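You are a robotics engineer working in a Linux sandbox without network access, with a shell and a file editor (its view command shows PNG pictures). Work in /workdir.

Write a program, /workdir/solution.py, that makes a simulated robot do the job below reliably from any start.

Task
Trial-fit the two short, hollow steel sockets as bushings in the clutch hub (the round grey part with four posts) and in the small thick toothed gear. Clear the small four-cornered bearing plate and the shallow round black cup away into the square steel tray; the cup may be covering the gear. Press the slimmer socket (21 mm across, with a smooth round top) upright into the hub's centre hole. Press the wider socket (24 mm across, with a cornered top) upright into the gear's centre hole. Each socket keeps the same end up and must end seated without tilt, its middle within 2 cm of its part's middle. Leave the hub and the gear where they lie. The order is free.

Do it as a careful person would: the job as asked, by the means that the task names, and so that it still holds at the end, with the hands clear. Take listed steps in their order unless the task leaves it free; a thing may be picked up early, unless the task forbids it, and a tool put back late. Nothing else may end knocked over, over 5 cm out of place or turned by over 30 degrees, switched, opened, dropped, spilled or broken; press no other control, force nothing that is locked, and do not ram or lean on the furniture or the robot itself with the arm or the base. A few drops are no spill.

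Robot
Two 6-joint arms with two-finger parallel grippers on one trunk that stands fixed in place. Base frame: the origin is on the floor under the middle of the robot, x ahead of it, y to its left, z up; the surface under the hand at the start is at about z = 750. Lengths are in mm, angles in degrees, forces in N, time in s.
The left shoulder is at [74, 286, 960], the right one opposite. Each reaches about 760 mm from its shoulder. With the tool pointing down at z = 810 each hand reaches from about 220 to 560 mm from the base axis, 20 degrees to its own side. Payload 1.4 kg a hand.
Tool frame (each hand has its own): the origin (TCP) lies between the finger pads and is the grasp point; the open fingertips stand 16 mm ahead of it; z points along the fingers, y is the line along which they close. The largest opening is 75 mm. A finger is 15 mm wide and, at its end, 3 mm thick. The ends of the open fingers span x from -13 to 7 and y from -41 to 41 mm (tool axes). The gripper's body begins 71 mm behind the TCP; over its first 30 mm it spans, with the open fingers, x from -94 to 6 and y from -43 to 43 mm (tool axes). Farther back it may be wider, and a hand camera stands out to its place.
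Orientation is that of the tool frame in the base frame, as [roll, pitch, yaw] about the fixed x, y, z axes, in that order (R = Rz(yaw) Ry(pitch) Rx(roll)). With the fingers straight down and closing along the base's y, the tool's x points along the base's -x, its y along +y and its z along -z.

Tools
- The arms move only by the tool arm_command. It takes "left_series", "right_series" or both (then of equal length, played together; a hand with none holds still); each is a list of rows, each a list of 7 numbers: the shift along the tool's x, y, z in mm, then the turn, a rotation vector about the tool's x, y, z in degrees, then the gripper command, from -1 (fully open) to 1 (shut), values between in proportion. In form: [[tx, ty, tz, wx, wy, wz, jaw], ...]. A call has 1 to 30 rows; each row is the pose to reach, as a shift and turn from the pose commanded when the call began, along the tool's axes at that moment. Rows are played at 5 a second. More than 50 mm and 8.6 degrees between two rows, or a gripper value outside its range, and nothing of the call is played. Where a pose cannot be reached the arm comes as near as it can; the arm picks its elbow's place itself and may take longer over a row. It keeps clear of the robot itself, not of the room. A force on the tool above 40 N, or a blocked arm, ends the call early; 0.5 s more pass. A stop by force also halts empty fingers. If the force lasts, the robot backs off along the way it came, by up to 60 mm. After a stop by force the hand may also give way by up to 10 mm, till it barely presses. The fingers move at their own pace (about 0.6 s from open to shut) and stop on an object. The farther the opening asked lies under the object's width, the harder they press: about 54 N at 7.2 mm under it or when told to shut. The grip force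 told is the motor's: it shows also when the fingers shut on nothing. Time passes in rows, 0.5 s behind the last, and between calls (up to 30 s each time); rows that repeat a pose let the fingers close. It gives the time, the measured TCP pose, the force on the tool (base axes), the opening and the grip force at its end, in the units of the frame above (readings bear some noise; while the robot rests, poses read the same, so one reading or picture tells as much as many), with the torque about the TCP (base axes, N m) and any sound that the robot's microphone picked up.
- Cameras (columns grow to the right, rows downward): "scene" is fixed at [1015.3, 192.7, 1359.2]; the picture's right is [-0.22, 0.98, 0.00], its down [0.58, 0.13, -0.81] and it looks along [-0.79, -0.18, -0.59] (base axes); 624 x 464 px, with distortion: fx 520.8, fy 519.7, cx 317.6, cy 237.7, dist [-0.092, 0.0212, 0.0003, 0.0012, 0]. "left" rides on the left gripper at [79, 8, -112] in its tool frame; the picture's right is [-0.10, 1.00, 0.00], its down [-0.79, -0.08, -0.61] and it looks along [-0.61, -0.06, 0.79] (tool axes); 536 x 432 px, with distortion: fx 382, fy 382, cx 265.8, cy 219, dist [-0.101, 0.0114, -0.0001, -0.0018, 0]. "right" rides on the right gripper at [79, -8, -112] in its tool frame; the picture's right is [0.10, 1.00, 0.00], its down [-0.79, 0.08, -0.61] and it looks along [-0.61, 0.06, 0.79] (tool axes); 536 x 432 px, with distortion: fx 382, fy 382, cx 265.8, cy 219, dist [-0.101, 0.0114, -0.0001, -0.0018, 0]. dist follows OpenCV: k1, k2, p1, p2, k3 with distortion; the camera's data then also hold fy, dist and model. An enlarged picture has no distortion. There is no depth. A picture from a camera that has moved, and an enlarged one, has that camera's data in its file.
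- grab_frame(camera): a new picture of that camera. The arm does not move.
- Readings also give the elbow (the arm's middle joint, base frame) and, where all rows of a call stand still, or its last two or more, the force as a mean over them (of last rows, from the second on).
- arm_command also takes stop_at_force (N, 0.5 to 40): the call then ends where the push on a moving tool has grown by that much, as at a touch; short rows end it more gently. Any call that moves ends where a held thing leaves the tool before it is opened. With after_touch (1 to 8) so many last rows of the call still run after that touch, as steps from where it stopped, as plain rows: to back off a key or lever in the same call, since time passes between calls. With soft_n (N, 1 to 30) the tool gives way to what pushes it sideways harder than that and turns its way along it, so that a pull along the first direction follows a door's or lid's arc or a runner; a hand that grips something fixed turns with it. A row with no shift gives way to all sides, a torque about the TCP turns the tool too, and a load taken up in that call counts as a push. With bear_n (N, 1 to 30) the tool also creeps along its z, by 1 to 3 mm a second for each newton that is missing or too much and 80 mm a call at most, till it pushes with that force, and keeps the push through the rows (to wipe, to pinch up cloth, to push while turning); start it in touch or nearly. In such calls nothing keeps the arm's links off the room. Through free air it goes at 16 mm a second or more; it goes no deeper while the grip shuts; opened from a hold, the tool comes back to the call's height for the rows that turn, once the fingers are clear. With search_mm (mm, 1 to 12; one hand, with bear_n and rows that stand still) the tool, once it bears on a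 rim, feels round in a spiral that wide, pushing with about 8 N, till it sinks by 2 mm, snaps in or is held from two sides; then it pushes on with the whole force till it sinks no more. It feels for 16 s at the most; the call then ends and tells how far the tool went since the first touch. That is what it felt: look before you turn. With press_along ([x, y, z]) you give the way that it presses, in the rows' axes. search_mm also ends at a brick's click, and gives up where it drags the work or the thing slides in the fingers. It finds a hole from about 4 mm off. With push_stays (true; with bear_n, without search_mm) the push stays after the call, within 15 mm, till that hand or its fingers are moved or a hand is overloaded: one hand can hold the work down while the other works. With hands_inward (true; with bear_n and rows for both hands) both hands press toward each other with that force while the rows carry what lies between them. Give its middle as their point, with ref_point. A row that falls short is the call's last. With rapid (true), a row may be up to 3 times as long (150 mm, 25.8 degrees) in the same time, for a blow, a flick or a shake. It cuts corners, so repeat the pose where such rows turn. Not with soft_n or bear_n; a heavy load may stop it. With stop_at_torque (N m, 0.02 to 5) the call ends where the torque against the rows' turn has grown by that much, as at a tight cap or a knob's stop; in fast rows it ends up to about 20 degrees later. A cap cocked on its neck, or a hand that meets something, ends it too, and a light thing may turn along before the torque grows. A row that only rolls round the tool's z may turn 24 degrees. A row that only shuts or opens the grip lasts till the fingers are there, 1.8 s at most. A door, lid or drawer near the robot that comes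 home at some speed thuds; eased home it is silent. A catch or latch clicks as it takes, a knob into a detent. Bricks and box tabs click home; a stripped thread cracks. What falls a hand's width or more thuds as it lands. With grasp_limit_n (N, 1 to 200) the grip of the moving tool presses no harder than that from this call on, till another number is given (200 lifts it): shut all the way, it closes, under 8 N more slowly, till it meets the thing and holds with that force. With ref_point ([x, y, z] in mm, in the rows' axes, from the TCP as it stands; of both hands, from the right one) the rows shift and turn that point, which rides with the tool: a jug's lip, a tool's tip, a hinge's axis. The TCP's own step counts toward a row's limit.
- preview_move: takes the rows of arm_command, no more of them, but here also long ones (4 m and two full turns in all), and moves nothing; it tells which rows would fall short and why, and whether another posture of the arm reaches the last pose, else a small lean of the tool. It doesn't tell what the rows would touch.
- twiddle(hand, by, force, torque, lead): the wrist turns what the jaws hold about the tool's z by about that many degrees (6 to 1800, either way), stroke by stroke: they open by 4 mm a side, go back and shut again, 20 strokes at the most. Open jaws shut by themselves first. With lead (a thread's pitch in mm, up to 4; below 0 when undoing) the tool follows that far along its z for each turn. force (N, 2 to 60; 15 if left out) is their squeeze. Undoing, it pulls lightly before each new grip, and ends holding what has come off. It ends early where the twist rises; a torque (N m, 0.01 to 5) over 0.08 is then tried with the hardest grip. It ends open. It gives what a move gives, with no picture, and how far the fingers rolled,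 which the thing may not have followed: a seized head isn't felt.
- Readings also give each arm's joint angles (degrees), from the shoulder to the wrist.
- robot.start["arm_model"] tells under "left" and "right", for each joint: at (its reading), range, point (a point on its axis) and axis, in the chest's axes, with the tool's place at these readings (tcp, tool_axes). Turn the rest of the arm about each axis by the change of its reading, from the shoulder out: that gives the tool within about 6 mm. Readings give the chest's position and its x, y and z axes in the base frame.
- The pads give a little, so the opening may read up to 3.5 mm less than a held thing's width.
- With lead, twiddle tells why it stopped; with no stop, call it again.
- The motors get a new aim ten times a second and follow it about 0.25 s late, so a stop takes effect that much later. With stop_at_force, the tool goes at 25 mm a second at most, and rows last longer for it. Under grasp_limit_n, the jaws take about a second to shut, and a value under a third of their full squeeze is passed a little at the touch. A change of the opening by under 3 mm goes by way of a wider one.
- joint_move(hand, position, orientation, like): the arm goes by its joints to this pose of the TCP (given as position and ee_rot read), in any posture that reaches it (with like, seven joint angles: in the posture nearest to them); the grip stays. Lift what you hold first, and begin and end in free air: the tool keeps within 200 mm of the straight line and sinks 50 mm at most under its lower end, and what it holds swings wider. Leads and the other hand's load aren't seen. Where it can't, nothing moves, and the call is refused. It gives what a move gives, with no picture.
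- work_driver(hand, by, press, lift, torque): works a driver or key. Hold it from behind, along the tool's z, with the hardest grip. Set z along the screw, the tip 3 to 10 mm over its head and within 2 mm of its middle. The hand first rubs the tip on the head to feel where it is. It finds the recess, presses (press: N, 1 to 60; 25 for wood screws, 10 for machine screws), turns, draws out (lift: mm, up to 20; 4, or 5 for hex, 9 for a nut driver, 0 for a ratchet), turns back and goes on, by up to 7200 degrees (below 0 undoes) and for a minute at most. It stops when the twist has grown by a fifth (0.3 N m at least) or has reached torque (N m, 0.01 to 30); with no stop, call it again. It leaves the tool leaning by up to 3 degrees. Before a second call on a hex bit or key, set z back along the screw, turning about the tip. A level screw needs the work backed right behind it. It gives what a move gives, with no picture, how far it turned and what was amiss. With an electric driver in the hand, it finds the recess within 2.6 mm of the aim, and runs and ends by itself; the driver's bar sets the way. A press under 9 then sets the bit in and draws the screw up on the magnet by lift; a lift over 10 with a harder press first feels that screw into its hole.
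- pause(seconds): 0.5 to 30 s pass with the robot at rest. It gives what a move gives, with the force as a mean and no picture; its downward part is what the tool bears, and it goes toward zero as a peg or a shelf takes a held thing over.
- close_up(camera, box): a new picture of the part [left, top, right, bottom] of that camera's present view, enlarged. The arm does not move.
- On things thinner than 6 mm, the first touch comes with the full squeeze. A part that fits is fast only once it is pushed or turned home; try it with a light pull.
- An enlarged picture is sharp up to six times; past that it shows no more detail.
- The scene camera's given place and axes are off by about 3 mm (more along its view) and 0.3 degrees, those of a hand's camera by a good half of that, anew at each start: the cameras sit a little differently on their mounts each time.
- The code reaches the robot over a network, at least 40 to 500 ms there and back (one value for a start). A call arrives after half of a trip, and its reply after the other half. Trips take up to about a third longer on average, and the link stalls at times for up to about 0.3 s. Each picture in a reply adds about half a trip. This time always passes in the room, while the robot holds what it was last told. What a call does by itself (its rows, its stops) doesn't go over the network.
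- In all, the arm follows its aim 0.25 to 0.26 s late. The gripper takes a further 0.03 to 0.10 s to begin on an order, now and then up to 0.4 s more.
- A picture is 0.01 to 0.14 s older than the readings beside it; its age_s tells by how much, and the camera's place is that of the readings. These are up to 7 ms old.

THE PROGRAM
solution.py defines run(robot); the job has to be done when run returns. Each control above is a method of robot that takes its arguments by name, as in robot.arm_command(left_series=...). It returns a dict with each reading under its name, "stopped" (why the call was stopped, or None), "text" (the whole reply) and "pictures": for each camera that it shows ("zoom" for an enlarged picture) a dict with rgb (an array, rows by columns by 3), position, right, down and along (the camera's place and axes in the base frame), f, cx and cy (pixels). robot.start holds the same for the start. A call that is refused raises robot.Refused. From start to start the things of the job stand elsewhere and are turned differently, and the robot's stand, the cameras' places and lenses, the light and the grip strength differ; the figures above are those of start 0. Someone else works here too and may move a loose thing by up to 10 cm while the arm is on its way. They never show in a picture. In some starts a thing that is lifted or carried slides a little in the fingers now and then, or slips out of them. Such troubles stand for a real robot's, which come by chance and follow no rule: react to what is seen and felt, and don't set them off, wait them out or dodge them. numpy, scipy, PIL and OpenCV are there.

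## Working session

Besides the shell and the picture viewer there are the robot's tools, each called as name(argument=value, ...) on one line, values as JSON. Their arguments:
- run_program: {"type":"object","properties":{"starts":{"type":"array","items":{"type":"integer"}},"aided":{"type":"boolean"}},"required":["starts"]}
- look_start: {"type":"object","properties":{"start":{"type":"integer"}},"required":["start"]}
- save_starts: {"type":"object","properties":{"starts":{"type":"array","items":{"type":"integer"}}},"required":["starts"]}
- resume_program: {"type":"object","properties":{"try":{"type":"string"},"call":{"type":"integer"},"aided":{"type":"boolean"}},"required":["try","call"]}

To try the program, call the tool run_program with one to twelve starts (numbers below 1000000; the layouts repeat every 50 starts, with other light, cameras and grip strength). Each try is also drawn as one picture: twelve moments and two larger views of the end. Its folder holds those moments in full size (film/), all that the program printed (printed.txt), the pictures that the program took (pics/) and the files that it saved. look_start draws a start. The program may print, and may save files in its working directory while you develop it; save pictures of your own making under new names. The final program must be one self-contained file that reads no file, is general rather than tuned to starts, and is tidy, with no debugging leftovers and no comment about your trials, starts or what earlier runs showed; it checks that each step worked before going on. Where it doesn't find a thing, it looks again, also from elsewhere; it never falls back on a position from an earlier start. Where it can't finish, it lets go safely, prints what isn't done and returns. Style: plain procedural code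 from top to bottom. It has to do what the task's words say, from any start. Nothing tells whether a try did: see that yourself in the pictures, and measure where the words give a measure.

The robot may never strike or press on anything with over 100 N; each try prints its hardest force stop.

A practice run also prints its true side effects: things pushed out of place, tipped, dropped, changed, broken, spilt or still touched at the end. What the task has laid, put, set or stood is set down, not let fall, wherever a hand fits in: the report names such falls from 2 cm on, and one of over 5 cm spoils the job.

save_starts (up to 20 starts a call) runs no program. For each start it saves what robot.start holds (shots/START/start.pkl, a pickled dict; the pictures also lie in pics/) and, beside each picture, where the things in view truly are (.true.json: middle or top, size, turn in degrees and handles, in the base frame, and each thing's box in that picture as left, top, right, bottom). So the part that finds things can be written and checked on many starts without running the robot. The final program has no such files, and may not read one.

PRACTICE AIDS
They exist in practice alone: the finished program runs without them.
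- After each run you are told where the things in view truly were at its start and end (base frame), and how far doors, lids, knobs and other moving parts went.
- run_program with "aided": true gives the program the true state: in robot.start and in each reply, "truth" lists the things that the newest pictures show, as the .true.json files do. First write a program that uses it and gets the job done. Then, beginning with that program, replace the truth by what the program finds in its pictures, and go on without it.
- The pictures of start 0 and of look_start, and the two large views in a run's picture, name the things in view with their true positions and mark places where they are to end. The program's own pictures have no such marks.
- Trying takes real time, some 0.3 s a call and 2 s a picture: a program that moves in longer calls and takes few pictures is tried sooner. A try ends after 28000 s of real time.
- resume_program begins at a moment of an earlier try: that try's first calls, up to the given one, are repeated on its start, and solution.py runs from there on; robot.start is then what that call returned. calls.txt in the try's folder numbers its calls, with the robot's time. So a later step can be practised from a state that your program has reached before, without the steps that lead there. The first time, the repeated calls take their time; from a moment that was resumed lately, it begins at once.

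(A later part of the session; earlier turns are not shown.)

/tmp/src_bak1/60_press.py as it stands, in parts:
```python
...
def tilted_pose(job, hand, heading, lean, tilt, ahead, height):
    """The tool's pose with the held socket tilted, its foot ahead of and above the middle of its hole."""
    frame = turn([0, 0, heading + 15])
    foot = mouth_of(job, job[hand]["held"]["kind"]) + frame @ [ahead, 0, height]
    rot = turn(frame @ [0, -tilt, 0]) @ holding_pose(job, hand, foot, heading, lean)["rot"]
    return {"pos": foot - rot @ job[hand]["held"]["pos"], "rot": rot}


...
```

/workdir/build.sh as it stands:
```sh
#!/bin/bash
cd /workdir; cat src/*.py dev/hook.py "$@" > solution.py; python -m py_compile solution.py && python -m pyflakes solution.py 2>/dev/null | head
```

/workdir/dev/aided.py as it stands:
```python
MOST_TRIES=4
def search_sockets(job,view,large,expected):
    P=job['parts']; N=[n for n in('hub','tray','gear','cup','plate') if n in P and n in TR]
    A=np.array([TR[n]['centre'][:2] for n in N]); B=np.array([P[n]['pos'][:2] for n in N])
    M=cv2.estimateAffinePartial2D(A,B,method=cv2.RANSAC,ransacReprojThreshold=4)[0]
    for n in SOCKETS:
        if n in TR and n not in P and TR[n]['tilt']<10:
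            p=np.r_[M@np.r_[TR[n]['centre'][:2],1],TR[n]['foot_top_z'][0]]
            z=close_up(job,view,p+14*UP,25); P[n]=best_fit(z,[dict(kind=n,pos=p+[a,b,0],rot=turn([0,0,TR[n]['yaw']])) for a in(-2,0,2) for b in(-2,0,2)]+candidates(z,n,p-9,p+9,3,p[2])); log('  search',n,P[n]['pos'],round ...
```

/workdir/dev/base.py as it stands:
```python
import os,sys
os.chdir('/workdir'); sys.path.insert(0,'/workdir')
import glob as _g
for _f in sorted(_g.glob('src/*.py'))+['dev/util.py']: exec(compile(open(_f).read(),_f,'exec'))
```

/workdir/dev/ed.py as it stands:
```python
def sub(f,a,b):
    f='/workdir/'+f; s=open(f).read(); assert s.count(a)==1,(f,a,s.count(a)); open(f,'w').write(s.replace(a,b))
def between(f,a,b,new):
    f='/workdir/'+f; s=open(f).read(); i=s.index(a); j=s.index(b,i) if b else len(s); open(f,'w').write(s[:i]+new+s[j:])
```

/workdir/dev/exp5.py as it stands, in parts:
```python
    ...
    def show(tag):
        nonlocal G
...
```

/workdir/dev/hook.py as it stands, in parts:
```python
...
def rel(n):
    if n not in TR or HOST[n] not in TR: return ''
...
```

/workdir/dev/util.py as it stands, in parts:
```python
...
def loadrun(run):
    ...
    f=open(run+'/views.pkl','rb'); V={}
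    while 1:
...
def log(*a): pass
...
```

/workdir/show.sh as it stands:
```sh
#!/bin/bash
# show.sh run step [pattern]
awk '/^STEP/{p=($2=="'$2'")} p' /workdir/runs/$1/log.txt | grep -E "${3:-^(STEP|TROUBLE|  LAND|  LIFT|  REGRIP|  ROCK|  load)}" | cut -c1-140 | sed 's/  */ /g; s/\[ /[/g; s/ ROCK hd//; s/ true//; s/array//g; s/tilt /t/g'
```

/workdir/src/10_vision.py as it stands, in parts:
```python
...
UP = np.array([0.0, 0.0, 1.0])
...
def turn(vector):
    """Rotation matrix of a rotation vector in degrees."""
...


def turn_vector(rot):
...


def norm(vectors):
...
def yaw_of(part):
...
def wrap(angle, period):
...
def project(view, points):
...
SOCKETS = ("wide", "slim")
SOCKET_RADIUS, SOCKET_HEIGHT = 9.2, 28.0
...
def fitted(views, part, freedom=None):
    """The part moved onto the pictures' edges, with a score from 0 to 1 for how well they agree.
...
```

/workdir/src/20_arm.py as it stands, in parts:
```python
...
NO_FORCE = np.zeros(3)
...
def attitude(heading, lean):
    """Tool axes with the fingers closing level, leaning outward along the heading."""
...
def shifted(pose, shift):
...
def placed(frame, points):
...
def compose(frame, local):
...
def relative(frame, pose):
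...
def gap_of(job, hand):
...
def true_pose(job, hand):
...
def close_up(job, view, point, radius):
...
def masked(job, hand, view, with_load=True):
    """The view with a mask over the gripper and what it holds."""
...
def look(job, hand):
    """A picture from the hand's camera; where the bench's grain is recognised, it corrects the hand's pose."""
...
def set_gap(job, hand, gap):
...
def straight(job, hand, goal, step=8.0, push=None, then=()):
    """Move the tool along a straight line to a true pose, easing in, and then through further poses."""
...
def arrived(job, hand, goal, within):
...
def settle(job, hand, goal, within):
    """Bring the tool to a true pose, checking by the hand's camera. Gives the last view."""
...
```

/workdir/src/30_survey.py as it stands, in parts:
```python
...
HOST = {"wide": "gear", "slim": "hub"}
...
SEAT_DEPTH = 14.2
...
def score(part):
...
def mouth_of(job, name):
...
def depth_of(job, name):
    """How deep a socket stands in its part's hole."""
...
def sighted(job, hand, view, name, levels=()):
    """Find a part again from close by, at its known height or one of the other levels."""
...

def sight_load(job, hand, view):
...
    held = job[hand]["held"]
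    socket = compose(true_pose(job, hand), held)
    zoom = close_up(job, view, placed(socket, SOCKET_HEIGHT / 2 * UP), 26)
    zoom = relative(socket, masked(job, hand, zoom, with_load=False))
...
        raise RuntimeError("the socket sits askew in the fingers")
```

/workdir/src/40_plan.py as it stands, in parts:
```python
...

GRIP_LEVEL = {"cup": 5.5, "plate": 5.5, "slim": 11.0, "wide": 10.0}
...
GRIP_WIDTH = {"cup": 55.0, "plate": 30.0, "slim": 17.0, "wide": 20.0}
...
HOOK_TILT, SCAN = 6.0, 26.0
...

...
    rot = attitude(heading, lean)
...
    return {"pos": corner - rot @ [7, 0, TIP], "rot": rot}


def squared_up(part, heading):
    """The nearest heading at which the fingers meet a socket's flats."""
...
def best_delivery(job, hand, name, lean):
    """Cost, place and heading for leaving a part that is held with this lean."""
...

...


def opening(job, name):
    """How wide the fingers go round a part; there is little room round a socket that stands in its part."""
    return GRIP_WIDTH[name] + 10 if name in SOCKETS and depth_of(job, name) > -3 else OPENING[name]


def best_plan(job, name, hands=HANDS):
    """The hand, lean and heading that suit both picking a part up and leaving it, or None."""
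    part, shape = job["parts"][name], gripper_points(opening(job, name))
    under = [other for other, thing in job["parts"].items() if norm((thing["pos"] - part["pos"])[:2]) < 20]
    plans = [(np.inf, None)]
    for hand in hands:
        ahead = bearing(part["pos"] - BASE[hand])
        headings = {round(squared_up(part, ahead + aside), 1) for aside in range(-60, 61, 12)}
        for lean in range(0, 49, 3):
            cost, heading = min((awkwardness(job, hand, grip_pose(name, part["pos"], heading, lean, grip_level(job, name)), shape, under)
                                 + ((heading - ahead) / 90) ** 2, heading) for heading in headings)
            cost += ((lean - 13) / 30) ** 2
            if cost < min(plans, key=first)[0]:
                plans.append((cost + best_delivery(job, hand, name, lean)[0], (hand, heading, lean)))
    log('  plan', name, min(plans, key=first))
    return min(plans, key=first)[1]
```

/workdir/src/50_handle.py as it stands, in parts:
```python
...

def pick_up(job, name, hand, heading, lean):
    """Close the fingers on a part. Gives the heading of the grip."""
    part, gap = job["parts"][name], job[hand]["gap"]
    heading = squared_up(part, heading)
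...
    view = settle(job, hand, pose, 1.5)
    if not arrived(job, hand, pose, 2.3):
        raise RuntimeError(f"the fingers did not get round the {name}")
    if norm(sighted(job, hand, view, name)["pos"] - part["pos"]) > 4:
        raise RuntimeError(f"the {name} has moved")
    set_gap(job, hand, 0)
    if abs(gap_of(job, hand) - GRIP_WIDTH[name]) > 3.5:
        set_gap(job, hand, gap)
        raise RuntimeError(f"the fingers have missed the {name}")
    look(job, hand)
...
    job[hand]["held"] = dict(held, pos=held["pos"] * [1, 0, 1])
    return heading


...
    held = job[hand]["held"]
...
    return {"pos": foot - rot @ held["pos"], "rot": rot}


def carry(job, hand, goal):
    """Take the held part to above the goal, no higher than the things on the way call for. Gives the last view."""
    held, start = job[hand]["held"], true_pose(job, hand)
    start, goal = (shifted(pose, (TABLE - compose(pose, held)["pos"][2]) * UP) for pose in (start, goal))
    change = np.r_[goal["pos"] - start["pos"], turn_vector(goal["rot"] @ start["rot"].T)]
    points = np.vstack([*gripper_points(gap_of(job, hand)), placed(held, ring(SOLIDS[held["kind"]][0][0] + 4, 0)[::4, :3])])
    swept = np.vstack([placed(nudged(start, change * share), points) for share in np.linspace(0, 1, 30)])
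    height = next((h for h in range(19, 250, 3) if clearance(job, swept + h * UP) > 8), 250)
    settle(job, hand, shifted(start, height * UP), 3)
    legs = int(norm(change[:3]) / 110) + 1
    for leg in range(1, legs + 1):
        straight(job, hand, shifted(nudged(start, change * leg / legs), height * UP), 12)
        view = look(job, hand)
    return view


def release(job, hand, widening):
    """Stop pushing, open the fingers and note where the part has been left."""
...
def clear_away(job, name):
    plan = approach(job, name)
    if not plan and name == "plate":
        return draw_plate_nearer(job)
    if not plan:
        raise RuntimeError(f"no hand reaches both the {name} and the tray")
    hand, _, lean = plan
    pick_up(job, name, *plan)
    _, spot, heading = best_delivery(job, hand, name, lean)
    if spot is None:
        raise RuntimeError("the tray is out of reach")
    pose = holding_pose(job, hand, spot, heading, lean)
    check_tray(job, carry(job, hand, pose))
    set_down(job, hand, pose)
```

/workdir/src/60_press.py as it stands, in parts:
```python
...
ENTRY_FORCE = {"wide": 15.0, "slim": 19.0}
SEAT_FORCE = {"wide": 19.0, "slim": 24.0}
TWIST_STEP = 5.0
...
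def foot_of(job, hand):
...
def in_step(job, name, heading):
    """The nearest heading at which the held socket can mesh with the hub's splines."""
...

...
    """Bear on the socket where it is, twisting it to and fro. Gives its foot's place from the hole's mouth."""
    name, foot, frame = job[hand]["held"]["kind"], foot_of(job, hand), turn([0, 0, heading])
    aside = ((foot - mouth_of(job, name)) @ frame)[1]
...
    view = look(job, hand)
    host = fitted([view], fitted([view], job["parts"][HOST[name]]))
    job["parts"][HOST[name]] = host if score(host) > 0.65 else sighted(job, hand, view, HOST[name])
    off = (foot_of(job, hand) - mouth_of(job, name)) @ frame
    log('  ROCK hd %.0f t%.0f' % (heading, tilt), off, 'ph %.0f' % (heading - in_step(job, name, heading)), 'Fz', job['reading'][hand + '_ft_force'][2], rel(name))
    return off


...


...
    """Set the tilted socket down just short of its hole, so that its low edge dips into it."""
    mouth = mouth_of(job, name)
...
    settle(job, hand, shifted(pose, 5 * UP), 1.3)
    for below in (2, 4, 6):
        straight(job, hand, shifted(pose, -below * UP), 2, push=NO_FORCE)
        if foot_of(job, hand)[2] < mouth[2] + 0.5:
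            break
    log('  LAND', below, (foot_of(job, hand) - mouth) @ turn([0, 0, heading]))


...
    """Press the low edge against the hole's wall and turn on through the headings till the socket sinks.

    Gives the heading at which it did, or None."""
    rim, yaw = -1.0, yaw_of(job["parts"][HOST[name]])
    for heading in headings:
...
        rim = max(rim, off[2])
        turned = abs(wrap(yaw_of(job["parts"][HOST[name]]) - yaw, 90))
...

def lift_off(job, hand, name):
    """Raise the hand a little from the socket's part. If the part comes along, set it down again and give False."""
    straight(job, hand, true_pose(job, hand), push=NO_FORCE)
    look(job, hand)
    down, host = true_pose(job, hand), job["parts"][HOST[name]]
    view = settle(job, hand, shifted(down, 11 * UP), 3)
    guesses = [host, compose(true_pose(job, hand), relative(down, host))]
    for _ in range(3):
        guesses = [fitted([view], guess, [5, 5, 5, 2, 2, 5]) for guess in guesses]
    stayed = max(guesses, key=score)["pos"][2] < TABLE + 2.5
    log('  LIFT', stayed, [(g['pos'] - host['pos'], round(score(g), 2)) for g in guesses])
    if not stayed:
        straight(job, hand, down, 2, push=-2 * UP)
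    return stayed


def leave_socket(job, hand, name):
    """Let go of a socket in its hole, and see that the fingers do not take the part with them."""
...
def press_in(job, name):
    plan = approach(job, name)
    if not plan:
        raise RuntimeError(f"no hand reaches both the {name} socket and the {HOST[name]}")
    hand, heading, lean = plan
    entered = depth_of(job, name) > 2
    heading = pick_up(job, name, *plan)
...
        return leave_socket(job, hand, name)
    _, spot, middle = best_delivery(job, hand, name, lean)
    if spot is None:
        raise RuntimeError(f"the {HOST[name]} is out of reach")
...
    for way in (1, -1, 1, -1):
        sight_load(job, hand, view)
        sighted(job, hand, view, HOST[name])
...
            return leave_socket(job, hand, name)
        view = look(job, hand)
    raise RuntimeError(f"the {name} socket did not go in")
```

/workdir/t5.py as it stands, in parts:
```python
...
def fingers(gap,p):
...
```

```bash
cd /workdir && python - <<'E'
exec(open('/workdir/dev/ed.py').read())
between('src/30_survey.py','def sight_load(',None,'''def sight_load(job, hand, view):
    """Find how far the held socket has slid along its axis between the fingers, or swung round in them."""
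    held = job[hand]["held"]
    socket = compose(true_pose(job, hand), held)
    zoom = close_up(job, view, placed(socket, SOCKET_HEIGHT / 2 * UP), 26)
    zoom = relative(socket, masked(job, hand, zoom, with_load=False))
    slid = max((fitted([zoom], dict(held, pos=z * UP, rot=np.eye(3)), [0.05, 0.05, 3, 0, 0, 3])
                for z in range(-9, 5)), key=score)
    swings = [turn([0, pitch, 0]) for pitch in range(-18, 37, 6)]
    swung = max((fitted([zoom], dict(held, pos=18 * UP + rot @ ((z - 18) * UP), rot=rot), [2, 0.05, 3, 0, 8, 3])
                 for rot in swings for z in range(-8, 5, 2)), key=score)
    log('  load', slid['pos'], round(score(slid), 2), swung['pos'], turn_vector(swung['rot']), round(score(swung), 2))
    askew = score(swung) > score(slid) + 0.1
    job[hand]["held"] = compose(held, swung if askew else dict(slid, rot=np.eye(3)))
    if askew and norm(turn_vector(swung["rot"])) > 5 or max(score(slid), score(swung)) < 0.55:
        raise RuntimeError("the socket sits askew in the fingers")
''')
sub('src/40_plan.py','"slim": 18.0, "wide": 18.0}','"slim": 11.0, "wide": 10.0}\nPRESS_LEVEL = 19.0')
between('src/50_handle.py','def pick_up(','def carry','''def pick_up(job, name, hand, heading, lean):
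    """Close the fingers on a part. Gives the heading of the grip."""
    part, gap = job["parts"][name], job[hand]["gap"]
    heading = squared_up(part, heading)
    pose = grip_pose(name, part["pos"], heading, lean, grip_level(job, name))
    view = settle(job, hand, pose, 1.5)
    if not arrived(job, hand, pose, 2.3):
        raise RuntimeError(f"the fingers did not get round the {name}")
    if norm(sighted(job, hand, view, name)["pos"] - part["pos"]) > 4:
        raise RuntimeError(f"the {name} has moved")
    set_gap(job, hand, 0)
    if abs(gap_of(job, hand) - GRIP_WIDTH[name]) > 3.5:
        set_gap(job, hand, gap)
        raise RuntimeError(f"the fingers have missed the {name}")
    look(job, hand)
    job[hand]["origin"] = (part["pos"], heading)
    held = relative(true_pose(job, hand), dict(job["parts"].pop(name), rot=turn([0, 0, heading])))
    job[hand]["held"] = dict(held, pos=held["pos"] * [1, 0, 1])
    return heading


def holding_pose(job, hand, foot, heading, tilt=0.0):
    """The tool's pose at which the held part stands at foot, upright or tilted so that its far edge is low."""
    held = job[hand]["held"]
    rot = turn([0, 0, heading]) @ turn([0, tilt, 0]) @ held["rot"].T
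    return {"pos": foot - rot @ held["pos"], "rot": rot}


''')
sub('src/40_plan.py','''def grip_pose(name, foot, heading, lean):
    """The tool's pose when it holds a part that stands at foot."""
    rot = attitude(heading, lean)
    corner = foot + turn([0, 0, heading]) @ [-7.5 * np.cos(np.radians(2 * lean)), 0, GRIP_LEVEL[name]]
''','''def grip_pose(name, foot, heading, lean, level=None):
    """The tool's pose when it holds a part that stands at foot, with the fingertips at that level above it."""
    rot = attitude(heading, lean)
    corner = foot + turn([0, 0, heading]) @ [-7.5 * np.cos(np.radians(2 * lean)), 0, level or GRIP_LEVEL[name]]
''')
sub('src/40_plan.py','def opening(job, name):','''def grip_level(job, name):
    return PRESS_LEVEL if name in SOCKETS and depth_of(job, name) > 2 else GRIP_LEVEL[name]


def opening(job, name):''')
sub('src/40_plan.py','grip_pose(name, part["pos"], heading, lean), shape, under)','grip_pose(name, part["pos"], heading, lean, grip_level(job, name)), shape, under)')
between('src/60_press.py','def tilted_pose(','def lift_off','''def rock(job, hand, heading, tilt, force, swings):
    """Bear on the socket where it is, twisting it to and fro. Gives its foot's place from the hole's mouth."""
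    name, foot, frame = job[hand]["held"]["kind"], foot_of(job, hand), turn([0, 0, heading])
    aside = ((foot - mouth_of(job, name)) @ frame)[1]
    poses = [holding_pose(job, hand, foot, heading + twist, tilt) for twist in [0] + [3, 4, 0, -3, -4, 0] * swings]
    straight(job, hand, poses[0], push=force * frame @ [0.1, np.clip(-0.05 * aside, -0.1, 0.1), -1], then=poses[1:])
    view = look(job, hand)
    host = fitted([view], fitted([view], job["parts"][HOST[name]]))
    job["parts"][HOST[name]] = host if score(host) > 0.65 else sighted(job, hand, view, HOST[name])
    off = (foot_of(job, hand) - mouth_of(job, name)) @ frame
    log('  ROCK hd %.0f t%.0f' % (heading, tilt), off, 'ph %.0f' % (heading - in_step(job, name, heading)), 'Fz', job['reading'][hand + '_ft_force'][2], rel(name))
    return off


def is_cocked(off):
    """Whether the hand has run on beyond the hole, as when the socket hangs on its rim and swings in the fingers."""
    return off[0] > 2.8 and off[2] > -8 or norm(off[:2]) > 6


def land(job, hand, name, heading):
    """Set the tilted socket down just short of its hole, so that its low edge dips into it."""
    mouth = mouth_of(job, name)
    pose = holding_pose(job, hand, mouth + turn([0, 0, heading]) @ [-2.5, 0, 0], heading, HOOK_TILT)
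    settle(job, hand, shifted(pose, 5 * UP), 1.3)
    for below in (2, 4, 6):
        straight(job, hand, shifted(pose, -below * UP), 2, push=NO_FORCE)
        if foot_of(job, hand)[2] < mouth[2] + 0.5:
            break
    log('  LAND', below, (foot_of(job, hand) - mouth) @ turn([0, 0, heading]))


def twist_in(job, hand, name, headings):
    """Press the low edge against the hole's wall and turn on through the headings till the socket sinks.

    Gives the heading at which it did, or None."""
    rim, yaw = -1.0, yaw_of(job["parts"][HOST[name]])
    for heading in headings:
        off = rock(job, hand, heading, HOOK_TILT, ENTRY_FORCE[name], 1)
        rim = max(rim, off[2])
        turned = abs(wrap(yaw_of(job["parts"][HOST[name]]) - yaw, 90))
        if not is_cocked(off) and (off[2] < rim - 0.9 or turned > 3):
            heading = in_step(job, name, heading)
            off = rock(job, hand, heading, HOOK_TILT / 3, ENTRY_FORCE[name], int(off[2] > rim - 5))
        if is_cocked(off):
            break
        if off[2] < rim - 3.2 or turned > 9:
            return heading
    return None


def grip_higher(job, hand, name, heading):
    """Shift the fingers to the top of a socket that has entered its hole."""
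    release(job, hand, 7)
    socket = job["parts"][name]
    socket = dict(socket, pos=np.r_[mouth_of(job, name)[:2], socket["pos"][2]], rot=turn([0, 0, heading]))
    lean = np.degrees(np.arccos(-true_pose(job, hand)["rot"][2, 2])) + HOOK_TILT / 3
    settle(job, hand, grip_pose(name, socket["pos"], heading, lean, PRESS_LEVEL), 1.5)
    set_gap(job, hand, 0)
    look(job, hand)
    job[hand]["held"] = relative(true_pose(job, hand), socket)
    del job["parts"][name]
    log('  REGRIP', job[hand]['held']['pos'], gap_of(job, hand), rel(name))


def push_home(job, hand, name, heading):
    """Stand the socket upright and press it down till it sinks no more. Gives its depth."""
    depth = 0.0
    for count in range(12):
        off = rock(job, hand, heading, 0, SEAT_FORCE[name], 2)
        progress, depth = -off[2] - depth, -off[2]
        if is_cocked(off):
            return 0.0
        if progress < 0.8 and (depth > SEAT_DEPTH - 2 or count > 3):
            break
    return depth


''')
between('src/60_press.py','    if entered and',None,'''    if entered and (push_home(job, hand, name, heading) > 8 or not lift_off(job, hand, name)):
        return leave_socket(job, hand, name)
    _, spot, middle = best_delivery(job, hand, name, lean)
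    if spot is None:
        raise RuntimeError(f"the {HOST[name]} is out of reach")
    view = carry(job, hand, holding_pose(job, hand, spot, middle))
    for way in (1, -1, 1, -1):
        sight_load(job, hand, view)
        sighted(job, hand, view, HOST[name])
        headings = middle + wrap(in_step(job, name, middle) - middle, TWIST_STEP) + way * TWIST_STEP * np.r_[-4, -4:5]
        land(job, hand, name, headings[0])
        heading = twist_in(job, hand, name, headings)
        if heading is not None:
            grip_higher(job, hand, name, heading)
        if heading is not None and push_home(job, hand, name, heading) > 8 or not lift_off(job, hand, name):
            return leave_socket(job, hand, name)
        view = look(job, hand)
    raise RuntimeError(f"the {name} socket did not go in")
''')
E
cat > dev/exp10.py <<'E'
MOST_TRIES=3
ORDER=('cup','wide','slim')
def missing(job): return [n for n in('hub',) if n not in job['parts']]
E
sed -i 's/  LIFT|/  LIFT|  REGRIP|/' show.sh; ./build.sh dev/aided.py dev/exp10.py; timeout 500 python dev/plan_test.py | grep -E "(wide|slim) NONE"
```

```text
(no output)
```

```bash
cd /workdir && sed -i 's/holding_pose(job, hand, spot, heading, lean)/holding_pose(job, hand, spot, heading)/' src/50_handle.py && grep -n "holding_pose(\|tilted_pose" src/*.py | cut -c1-170 && ./build.sh dev/aided.py dev/exp10.py && tail -5 solution.py
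```

```text
src/50_handle.py:50:def holding_pose(job, hand, foot, heading, tilt=0.0):
src/50_handle.py:140:    pose = holding_pose(job, hand, spot, heading)
src/60_press.py:26:    poses = [holding_pose(job, hand, foot, heading + twist, tilt) for twist in [0] + [3, 4, 0, -3, -4, 0] * swings]
src/60_press.py:44:    pose = holding_pose(job, hand, mouth + turn([0, 0, heading]) @ [-2.5, 0, 0], heading, HOOK_TILT)
src/60_press.py:137:    view = carry(job, hand, holding_pose(job, hand, spot, middle))
src/70_run.py:18:    pose = holding_pose(job, hand, *job[hand]["origin"])
            p=np.r_[M@np.r_[TR[n]['centre'][:2],1],TR[n]['foot_top_z'][0]]
            z=close_up(job,view,p+14*UP,25); P[n]=best_fit(z,[dict(kind=n,pos=p+[a,b,0],rot=turn([0,0,TR[n]['yaw']])) for a in(-2,0,2) for b in(-2,0,2)]+candidates(z,n,p-9,p+9,3,p[2])); log('  search',n,P[n]['pos'],round(P[n]['score'],2))
MOST_TRIES=3
ORDER=('cup','wide','slim')
def missing(job): return [n for n in('hub',) if n not in job['parts']]
```

run_program(starts=[18,22,24,11,16,19,26,29], aided=true)

```text
start 18: the program ran to its end; ended at 373 s after 277 calls; force stops 0; side effects: none; picture: runs/029_start18/film.png
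truly, at the start (base frame, mm): clutch lifter plate middle [650.0, 69.0, 756.0], turned -90.0 degrees; steel soaking tray middle [384.0, 276.0, 770.0], turned 15.0 degrees; socket middle [428.0, 29.0, 764.0], turned 17.0 degrees; clutch hub middle [535.0, 94.0, 766.0], turned -85.0 degrees; oil spinner cup middle [460.0, -60.0, 772.0], turned -90.0 degrees; socket middle [448.0, -252.0, 764.0], turned 127.0 degrees; primary drive gear middle [460.0, -60.0, 757.0], turned -90.0 degrees; wire brush middle [365.0, -420.0, 770.0], turned 88.0 degrees
truly, at the end (base frame, mm): clutch lifter plate middle [650.0, 69.0, 756.0], turned -90.0 degrees; steel soaking tray middle [384.0, 276.0, 770.0], turned 15.0 degrees; socket middle [536.0, 93.0, 768.0], turned 50.0 degrees; clutch hub middle [536.0, 93.0, 766.0], turned -85.0 degrees; oil spinner cup middle [415.0, 284.0, 761.0], turned -50.0 degrees; socket middle [460.0, -61.0, 765.0], turned 131.0 degrees; primary drive gear middle [460.0, -61.0, 757.0], turned -90.0 degrees; oily grey rag middle [390.0, -700.0, 758.0], its own corners [[451.0, -623.0, 751.0], [485.0, -712.0, 751.0], [361.0, -806.0, 751.0], [301.0, -689.0, 749.0]], 72% lying open; wire brush middle [365.0, -420.0, 770.0], turned 88.0 degrees; blue plastic scraper middle [474.0, -394.0, 761.0], turned 85.0 degrees
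All done.
real 686 s, cpu 49, calls 277, pics 163

start 22: the program ran to its end; ended at 459 s after 346 calls; force stops 0; side effects: none; picture: runs/029_start22/film.png
truly, at the start (base frame, mm): clutch lifter plate middle [600.0, 69.0, 756.0], turned -90.0 degrees; steel soaking tray middle [449.0, 249.0, 770.0], turned -90.0 degrees; socket middle [274.0, 165.0, 764.0], turned 9.0 degrees; clutch hub middle [429.0, 58.0, 766.0], turned -94.0 degrees; oil spinner cup middle [410.0, -60.0, 772.0], turned -90.0 degrees; socket middle [286.0, -255.0, 764.0], turned -12.0 degrees; primary drive gear middle [410.0, -60.0, 757.0], turned -90.0 degrees; wire brush middle [315.0, -420.0, 770.0], turned 88.0 degrees; blue plastic scraper middle [424.0, -394.0, 761.0], turned 85.0 degrees; used clutch spring middle [638.0, -57.0, 762.0], turned -123.0 degrees; used clutch spring middle [648.0, -41.0, 762.0], turned -123.0 degrees; small nut middle [654.0, 243.0, 752.0], turned -80.0 degrees; used clutch spring middle [658.0, -25.0, 762.0], turned -123.0 degrees; low round stool middle [616.0, 403.0, 833.0], turned -90.0 degrees
truly, at the end (base frame, mm): clutch lifter plate middle [600.0, 69.0, 756.0], turned -90.0 degrees; steel soaking tray middle [450.0, 249.0, 770.0], turned -90.0 degrees; socket middle [431.0, 58.0, 768.0], turned 42.0 degrees; clutch hub middle [431.0, 58.0, 766.0], turned -93.0 degrees; oil spinner cup middle [413.0, 250.0, 761.0], turned -52.0 degrees; socket middle [412.0, -58.0, 765.0], turned 39.0 degrees; primary drive gear middle [413.0, -58.0, 757.0], turned -87.0 degrees; oily grey rag middle [340.0, -700.0, 758.0], its own corners [[401.0, -623.0, 751.0], [435.0, -712.0, 751.0], [311.0, -806.0, 751.0], [251.0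, -689.0, 749.0]], 72% lying open; wire brush middle [315.0, -420.0, 770.0], turned 88.0 degrees; blue plastic scraper middle [424.0, -394.0, 761.0], turned 85.0 degrees; long cover bolt middle [335.0, -890.0, 758.0], turned 166.0 degrees; long cover bolt middle [321.0, -890.0, 758.0], turned -7.0 degrees
Starting over: the wide is not where it was
All done.
real 858 s, cpu 59, calls 346, pics 208

start 24: the program ran to its end; ended at 453 s after 302 calls; force stops 0; side effects: none; picture: runs/029_start24/film.png
truly, at the start (base frame, mm): clutch lifter plate middle [600.0, -31.0, 756.0], turned -90.0 degrees; steel soaking tray middle [356.0, 229.0, 770.0], turned 153.0 degrees; socket middle [335.0, -11.0, 764.0], turned -36.0 degrees; clutch hub middle [510.0, -20.0, 766.0], turned -90.0 degrees; oil spinner cup middle [410.0, -160.0, 772.0], turned -90.0 degrees; socket middle [386.0, -305.0, 764.0], turned 118.0 degrees; primary drive gear middle [410.0, -160.0, 757.0], turned -90.0 degrees; wire brush middle [315.0, -520.0, 770.0], turned 88.0 degrees; used clutch spring middle [638.0, -157.0, 762.0], turned -123.0 degrees; used clutch spring middle [648.0, -141.0, 762.0], turned -123.0 degrees; used clutch spring middle [658.0, -125.0, 762.0], turned -123.0 degrees
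truly, at the end (base frame, mm): clutch lifter plate middle [600.0, -31.0, 756.0], turned -90.0 degrees; steel soaking tray middle [356.0, 229.0, 770.0], turned 153.0 degrees; socket middle [511.0, -21.0, 768.0], turned -44.0 degrees; clutch hub middle [511.0, -21.0, 766.0], turned -89.0 degrees; oil spinner cup middle [339.0, 195.0, 761.0], turned -50.0 degrees; socket middle [413.0, -161.0, 765.0], turned 145.0 degrees; primary drive gear middle [413.0, -161.0, 757.0], turned -79.0 degrees; wire brush middle [315.0, -520.0, 770.0], turned 88.0 degrees; blue plastic scraper middle [424.0, -494.0, 761.0], turned 85.0 degrees; oily grey rag middle [340.0, -800.0, 758.0], its own corners [[401.0, -723.0, 751.0], [435.0, -812.0, 751.0], [311.0, -906.0, 751.0], [251.0, -789.0, 749.0]], 72% lying open
All done.
real 805 s, cpu 50, calls 302, pics 175

start 11: the program ran to its end; ended at 364 s after 251 calls; force stops 0; side effects: none; picture: runs/029_start11/film.png
truly, at the start (base frame, mm): clutch lifter plate middle [650.0, 69.0, 756.0], turned -90.0 degrees; steel soaking tray middle [421.0, 309.0, 770.0], turned -147.0 degrees; socket middle [400.0, -66.0, 764.0], turned -111.0 degrees; clutch hub middle [433.0, 96.0, 766.0], turned -169.0 degrees; oil spinner cup middle [460.0, -60.0, 772.0], turned -90.0 degrees; socket middle [536.0, -199.0, 764.0], turned -123.0 degrees; primary drive gear middle [460.0, -60.0, 757.0], turned -90.0 degrees; wire brush middle [365.0, -420.0, 770.0], turned 88.0 degrees
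truly, at the end (base frame, mm): clutch lifter plate middle [650.0, 69.0, 756.0], turned -90.0 degrees; steel soaking tray middle [421.0, 309.0, 770.0], turned -147.0 degrees; socket middle [433.0, 94.0, 768.0], turned -78.0 degrees; clutch hub middle [433.0, 94.0, 766.0], turned -168.0 degrees; oil spinner cup middle [450.0, 329.0, 761.0], turned -29.0 degrees; socket middle [460.0, -60.0, 765.0], turned -110.0 degrees; primary drive gear middle [460.0, -61.0, 757.0], turned -90.0 degrees; wire brush middle [365.0, -420.0, 770.0], turned 88.0 degrees; oily grey rag middle [390.0, -700.0, 758.0], its own corners [[451.0, -623.0, 751.0], [485.0, -712.0, 751.0], [361.0, -806.0, 751.0], [301.0, -689.0, 749.0]], 72% lying open; blue plastic scraper middle [474.0, -394.0, 761.0], turned 85.0 degrees
All done.
real 643 s, cpu 46, calls 251, pics 153

start 16: the program ran to its end; ended at 345 s after 270 calls; force stops 0; side effects: none; picture: runs/029_start16/film.png
truly, at the start (base frame, mm): clutch lifter plate middle [600.0, 19.0, 756.0], turned -90.0 degrees; steel soaking tray middle [374.0, 274.0, 770.0], turned 166.0 degrees; socket middle [333.0, 6.0, 764.0], turned 117.0 degrees; clutch hub middle [408.0, 94.0, 766.0], turned -1.0 degrees; oil spinner cup middle [410.0, -110.0, 772.0], turned -90.0 degrees; socket middle [341.0, -218.0, 764.0], turned -101.0 degrees; primary drive gear middle [410.0, -110.0, 757.0], turned -90.0 degrees; wire brush middle [315.0, -470.0, 770.0], turned 88.0 degrees; used clutch spring middle [638.0, -107.0, 762.0], turned -123.0 degrees; blue plastic scraper middle [424.0, -444.0, 761.0], turned 85.0 degrees; low round stool middle [616.0, 353.0, 833.0], turned -90.0 degrees; used clutch spring middle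 [648.0, -91.0, 762.0], turned -123.0 degrees; small nut middle [654.0, 193.0, 752.0], turned -80.0 degrees; used clutch spring middle [658.0, -75.0, 762.0], turned -123.0 degrees; used clutch spring middle [690.0, -77.0, 770.0], turned -90.0 degrees
truly, at the end (base frame, mm): clutch lifter plate middle [600.0, 19.0, 756.0], turned -90.0 degrees; steel soaking tray middle [374.0, 274.0, 770.0], turned 166.0 degrees; socket middle [408.0, 93.0, 768.0], turned 134.0 degrees; clutch hub middle [408.0, 93.0, 766.0], turned -1.0 degrees; oil spinner cup middle [407.0, 266.0, 761.0], turned -43.0 degrees; socket middle [411.0, -110.0, 765.0], turned -107.0 degrees; primary drive gear middle [411.0, -110.0, 757.0], turned -92.0 degrees; wire brush middle [315.0, -470.0, 770.0], turned 88.0 degrees; oily grey rag middle [340.0, -750.0, 758.0], its own corners [[401.0, -673.0, 751.0], [435.0, -762.0, 751.0], [311.0, -856.0, 751.0], [251.0, -739.0, 749.0]], 72% lying open; blue plastic scraper middle [424.0, -444.0, 761.0], turned 85.0 degrees
Starting over: the left arm was stopped: stopped in row 7 (left hand): the held thing left the tool; the commanded pose is now the measured one
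All done.
real 615 s, cpu 50, calls 270, pics 173

start 19: the program ran to its end; ended at 510 s after 376 calls; force stops 0; side effects: socket is still touched; picture: runs/029_start19/film.png
truly, at the start (base frame, mm): clutch lifter plate middle [595.0, 192.0, 756.0], turned -12.0 degrees; steel soaking tray middle [432.0, 348.0, 770.0], turned 102.0 degrees; socket middle [358.0, 28.0, 764.0], turned -18.0 degrees; clutch hub middle [560.0, 80.0, 766.0], turned -90.0 degrees; oil spinner cup middle [460.0, -60.0, 772.0], turned -90.0 degrees; socket middle [473.0, -146.0, 764.0], turned -134.0 degrees; primary drive gear middle [460.0, -60.0, 757.0], turned -90.0 degrees; wire brush middle [365.0, -420.0, 770.0], turned 88.0 degrees
truly, at the end (base frame, mm): clutch lifter plate middle [595.0, 192.0, 756.0], turned -12.0 degrees; steel soaking tray middle [432.0, 348.0, 770.0], turned 102.0 degrees; socket middle [562.0, 79.0, 768.0], turned -44.0 degrees; clutch hub middle [562.0, 79.0, 766.0], turned -89.0 degrees; oil spinner cup middle [393.0, 339.0, 761.0], turned -41.0 degrees; socket middle [149.0, -549.0, 977.0], turned 164.0 degrees; primary drive gear middle [460.0, -61.0, 757.0], turned -91.0 degrees; wire brush middle [365.0, -420.0, 770.0], turned 88.0 degrees; oily grey rag middle [390.0, -700.0, 758.0], its own corners [[451.0, -623.0, 751.0], [485.0, -712.0, 751.0], [361.0, -806.0, 751.0], [301.0, -689.0, 749.0]], 72% lying open; blue plastic scraper middle [474.0, -394.0, 761.0], turned 85.0 degrees
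Starting over: the wide is not where it was
Starting over: the wide is not where it was
Not done: wide
real 943 s, cpu 60, calls 376, pics 220

start 26: the program ran to its end; ended at 384 s after 268 calls; force stops 0; side effects: none; picture: runs/029_start26/film.png
truly, at the start (base frame, mm): clutch lifter plate middle [550.0, 19.0, 756.0], turned -90.0 degrees; steel soaking tray middle [333.0, 207.0, 770.0], turned 104.0 degrees; socket middle [348.0, -53.0, 764.0], turned 15.0 degrees; clutch hub middle [460.0, 30.0, 766.0], turned -90.0 degrees; oil spinner cup middle [360.0, -110.0, 772.0], turned -90.0 degrees; socket middle [279.0, -75.0, 764.0], turned -177.0 degrees; primary drive gear middle [360.0, -110.0, 757.0], turned -90.0 degrees; low round stool middle [566.0, 353.0, 833.0], turned -90.0 degrees; small nut middle [604.0, 193.0, 752.0], turned -80.0 degrees; socket extension bar middle [644.0, 52.0, 763.0], turned -90.0 degrees; used clutch spring middle [608.0, -75.0, 762.0], turned -123.0 degrees; used clutch spring middle [598.0, -91.0, 762.0], turned -123.0 degrees; used clutch spring middle [588.0, -107.0, 762.0], turned -123.0 degrees; wire brush middle [265.0, -470.0, 770.0], turned 88.0 degrees; used clutch spring middle [640.0, -77.0, 770.0], turned -90.0 degrees
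truly, at the end (base frame, mm): clutch lifter plate middle [550.0, 19.0, 756.0], turned -90.0 degrees; steel soaking tray middle [333.0, 207.0, 770.0], turned 104.0 degrees; socket middle [461.0, 30.0, 768.0], turned 46.0 degrees; clutch hub middle [461.0, 30.0, 766.0], turned -89.0 degrees; oil spinner cup middle [366.0, 217.0, 761.0], turned -34.0 degrees; socket middle [360.0, -110.0, 765.0], turned 131.0 degrees; primary drive gear middle [360.0, -109.0, 757.0], turned -90.0 degrees; wire brush middle [265.0, -470.0, 770.0], turned 88.0 degrees; oily grey rag middle [290.0, -750.0, 758.0], its own corners [[351.0, -673.0, 751.0], [385.0, -762.0, 751.0], [261.0, -856.0, 751.0], [201.0, -739.0, 749.0]], 72% lying open; blue plastic scraper middle [374.0, -444.0, 761.0], turned 85.0 degrees
Not done: wide
real 714 s, cpu 49, calls 268, pics 160

start 29: the program ran to its end; ended at 238 s after 194 calls; force stops 0; side effects: socket tipped; socket on the floor; socket is still touched; picture: runs/029_start29/film.png
truly, at the start (base frame, mm): clutch lifter plate middle [650.0, -31.0, 756.0], turned -90.0 degrees; steel soaking tray middle [427.0, 250.0, 770.0], turned -79.0 degrees; socket middle [319.0, 21.0, 764.0], turned 13.0 degrees; clutch hub middle [560.0, -20.0, 766.0], turned -90.0 degrees; oil spinner cup middle [460.0, -160.0, 772.0], turned -90.0 degrees; socket middle [378.0, -179.0, 764.0], turned 30.0 degrees; primary drive gear middle [460.0, -160.0, 757.0], turned -90.0 degrees; wire brush middle [365.0, -520.0, 770.0], turned 88.0 degrees; used clutch spring middle [688.0, -157.0, 762.0], turned -123.0 degrees; used clutch spring middle [698.0, -141.0, 762.0], turned -123.0 degrees
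truly, at the end (base frame, mm): clutch lifter plate middle [650.0, -31.0, 756.0], turned -90.0 degrees; steel soaking tray middle [427.0, 250.0, 770.0], turned -79.0 degrees; clutch hub middle [560.0, -20.0, 766.0], turned -90.0 degrees; oil spinner cup middle [462.0, 257.0, 761.0], turned -47.0 degrees; socket middle [137.0, -564.0, 979.0], turned -79.0 degrees; primary drive gear middle [460.0, -162.0, 757.0], turned -86.0 degrees; wire brush middle [365.0, -520.0, 770.0], turned 88.0 degrees; blue plastic scraper middle [474.0, -494.0, 761.0], turned 85.0 degrees; oily grey rag middle [390.0, -800.0, 758.0], its own corners [[451.0, -723.0, 751.0], [485.0, -812.0, 751.0], [361.0, -906.0, 751.0], [301.0, -789.0, 749.0]], 72% lying open
Starting over: the slim is not where it was
Not done: wide, slim
real 409 s, cpu 37, calls 194, pics 123
```

```bash
cd /workdir && cat > tilts.sh <<'E'
for r in runs/$1_*; do b=$(basename $r); echo ${b#*start} W: $(./show.sh $b wide "^  (ROCK|REGRIP|LAND)" | awk '{if($1=="LAND")printf "L "; else if($1=="REGRIP")printf "R/%s ",$NF; else printf "%s/%s ", $2, $NF}' | sed 's/t//g' | cut -c1-110) S: $(./show.sh $b slim "^  (ROCK|REGRIP|LAND)" | awk '{if($1=="LAND")printf "L "; else if($1=="REGRIP")printf "R/%s ",$NF; else printf "%s/%s ", $2, $NF}' | sed 's/t//g'| cut -c1-110); done
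E
bash tilts.sh 029; awk '/^STEP/{p=($2=="wide")} p' runs/029_start29/log.txt | grep -A24 "ROCK.* t2" | cut -c1-150 | head -50;  ./show.sh 029_start29 wide | tail -8; ./show.sh 029_start19 wide | tail -8
```

```text
11 W: L 6/6 6/6 2/3 R/0 0/0 0/0 0/0 0/0 0/0 S: L 6/6 6/6 6/6 6/6 6/6 6/6 6/6 6/6 2/2 R/1 0/0 0/0
16 W: L 6/5 6/6 6/6 2/2 R/1 0/1 0/1 S: L 6/6 6/6 6/6 2/2 R/0 0/0 0/0
18 W: L 6/5 6/6 2/2 R/0 0/0 0/0 0/0 0/0 0/0 S: L 6/6 6/5 6/6 6/6 6/6 6/6 6/6 6/6 6/7 2/3 R/2 0/1 0/0 0/0 0/0 0/0
19 W: L 6/6 L 6/6 L 6/6 2/2 R/0 0/0 0/0 S: L 6/5 6/6 2/2 R/0 0/0 0/0 0/0 0/0 0/0
22 W: L 6/6 6/6 6/6 6/7 6/6 6/6 6/6 6/7 6/6 2/3 R/0 0/0 0/0 0/0 0/0 0/0 L 6/6 6/6 6/6 6/6 6/7 2/2 R/2 0/1 0/1 0/0 0/ S: L 6/5 6/6 6/6 6/6 6/6 6/6 6/5 6/6 6/6 2/2 R/1 0/0 0/0 0/0 0/0 0/0
24 W: L 6/6 6/6 6/6 2/2 R/0 0/0 0/0 0/0 0/0 0/0 L 6/6 6/6 6/6 6/7 6/7 2/3 R/0 0/0 0/0 0/0 0/0 0/0 S: L 6/6 6/7 6/8 2/4 R/1 0/1 0/0 0/0 0/0 0/0
26 W: L 6/6 6/6 2/3 R/0 0/0 0/0 0/0 0/0 0/0 S: L 6/5 6/5 6/5 6/5 6/5 6/5 6/5 6/5 6/5 6/5 2/1 R/0 0/0 0/0 0/0 0/0 0/0
29 W: L 6/6 6/7 2/3 R/0 0/0 0/0 S:
  ROCK hd -0 t2 [ 0.5 -0.  -9.2] ph 0 Fz 10.3 true [ 1 -1 13] H-88 yaw -5 tilt 3
    #109 t139 r 7 [457.8, -157.9, 783.2] F [-2.7, -1.2, -0.4] gap 20.1 49.7   
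      TRUE gear [460.0, -161.0, 758.0] -88.0 1 [750.0, 765.0]
    #110 t140 r 3 [457.9, -157.7, 783.2] F [-0.3, 0.3, 0.8] gap 27.0 0.1   
      TRUE wide [460.0, -161.0, 765.0] -4.0 0 [751.0, 779.0]
      TRUE gear [460.0, -161.0, 757.0] -88.0 0 [750.0, 765.0]
    #111 t142 r 6 [458.1, -158.8, 792.0] F [1.7, -1.0, -1.2] gap 27.0 0.0   
    #112 t143 r 5 [456.4, -158.9, 794.0] F [5.2, 1.6, -0.8] gap 27.0 0.1   
    look pic 74 r 149 tool [ 459.6 -159.5  792.5] [ -0.3 -11.3  -0.3] shift [ 3.2 -0.6 -1.5] [1.1 0.7 0.1]
    #114 t145 r 5 [455.0, -155.8, 795.0] F [-0.6, -0.6, -2.2] gap 27.0 0.1   
    #115 t147 r 5 [456.4, -157.5, 795.8] F [-2.1, -1.0, -0.9] gap 27.0 0.1   
    look pic 75 r 145 tool [ 459.2 -157.1  794.7] [ -0.5 -11.5  -0.2] shift [ 2.8  0.4 -1.1] [ 1.   0.6 -0.2]
    #117 t148 r 3 [459.5, -156.8, 798.8] F [1.7, 0.3, 0.0] gap 0.0 37.2   
      TRUE wide [460.0, -162.0, 765.0] -4.0 0 [751.0, 779.0]
      TRUE gear [461.0, -162.0, 757.0] -87.0 0 [750.0, 765.0]
    look pic 76 r 163 tool [ 462.1 -155.9  797.5] [ -0.8 -12.1   0.1] shift [ 2.6  0.9 -1.3] [ 1.   0.6 -0.2]
  REGRIP [ 7.3 -1.3 38.9] 0.0 true [-1  0  8] H-87 yaw -7 tilt 0
    #119 t154 r 20 [456.2, -158.9, 784.2] F [-7.1, -1.9, 13.1] gap 0.0 37.0   
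    look pic 77 r 132 tool [ 460.  -158.2  785.2] [ -1.  -11.8  -0.7] shift [3.8 0.7 1. ] [0.9 0.3 0. ]
  ROCK hd -0 t0 [ -2.6  -1.8 -19.3] ph 0 Fz 13.1 true [-1  0  8] H-87 yaw -7 tilt 0
    #121 t158 r 18 [455.8, -157.2, 783.7] F [-3.1, -1.1, 17.4] gap 0.0 36.8   
    look pic 78 r 130 tool [ 459.9 -158.4  784.9] [ -1.1 -12.7   0.2] shift [ 4.1 -1.2  1.2] [1.3 0.3 0.1]
  ROCK hd -0 t0 [ -2.1  -1.3 -19.6] ph 0 Fz 17.4 true [-1  0  8] H-87 yaw -7 tilt 0
    #123 t161 r 8 [457.1, -158.0, 786.3] F [4.8, 1.5, -0.6] gap 0.0 36.8   
    #124 t167 r 3 [457.0, -158.7, 786.5] F [-2.3, -1.0, 0.2] gap 0.0 0.0   
 LAND 2 [-2.2 0.1 -0.7]
 -0 t6 [-0.9 -0.1 -0.5] ph 0 Fz 13.3 [0 0 21] H-90 yaw -3 t6
 -0 t6 [0.4 -0.1 -1.5] ph 0 Fz 14.3 [1 0 20] H-90 yaw -3 t7
 -0 t2 [0.5 -0. -9.2] ph 0 Fz 10.3 [1 -1 13] H-88 yaw -5 t3
 REGRIP [7.3 -1.3 38.9] 0.0 [-1 0 8] H-87 yaw -7 t0
 -0 t0 [-2.6 -1.8 -19.3] ph 0 Fz 13.1 [-1 0 8] H-87 yaw -7 t0
 -0 t0 [-2.1 -1.3 -19.6] ph 0 Fz 17.4 [-1 0 8] H-87 yaw -7 t0
 LIFT True [(([-1. , -1. , 0.7]), 0.78), (([-9. , -0.4, 16.5]), 0.32)]
 11 t6 [0.3 0.5 -5.7] ph 0 Fz 10.4 [1 0 16] H-90 yaw -19 t6
 11 t2 [0.5 0.5 -10.5] ph 0 Fz 12.4 [1 0 11] H-91 yaw -18 t2
 REGRIP [4.9 0. 37.7] 0.0 [-1 1 8] H-90 yaw -20 t0
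 11 t0 [0.3 0.2 -18. ] ph 0 Fz 12.3 [0 0 8] H-90 yaw -20 t0
 11 t0 [0.5 0.3 -18.1] ph 0 Fz 16.0 [0 0 8] H-90 yaw -21 t0
 LIFT True [(([-1. , -0.4, 0.7]), 0.79), (([-5.7, 1.2, 14.2]), 0.36)]
STEP wide
TROUBLE the wide is not where it was
```

```bash
cd /workdir && cat > dev/b3.py <<'E'
exec(open('/workdir/dev/base.py').read())
rows=[]
for name in SOCKETS:
    row=[];row2=[]
    for run in ('028_start6','028_start7','028_start15','028_start17','028_start20','028_start18'):
        V,fs=loadrun(run)
        vs=[v for v in V.values() if 'search_sockets' in v['tag']]
        vs=[v for v in vs if norm(project(v,v['truth'][name]['centre'])-[312,232])<70]
        for r,v in ((row,vs[0]),(row2,vs[-1])):
            im=cv2.imread(v['file']); h,w=im.shape[:2]; im=im[h//2-85:h//2+85,w//2-85:w//2+85]
            r.append(cv2.resize((255*(im/255)**0.7).astype(np.uint8),(230,230),interpolation=cv2.INTER_CUBIC))
    rows+=[np.hstack(row),np.hstack(row2)]
cv2.imwrite('v/b3.png',np.vstack(rows)); print(h,w,v['f'])
E
python dev/b3.py
```

```text
458 624 [2586.2 2586.2]
```

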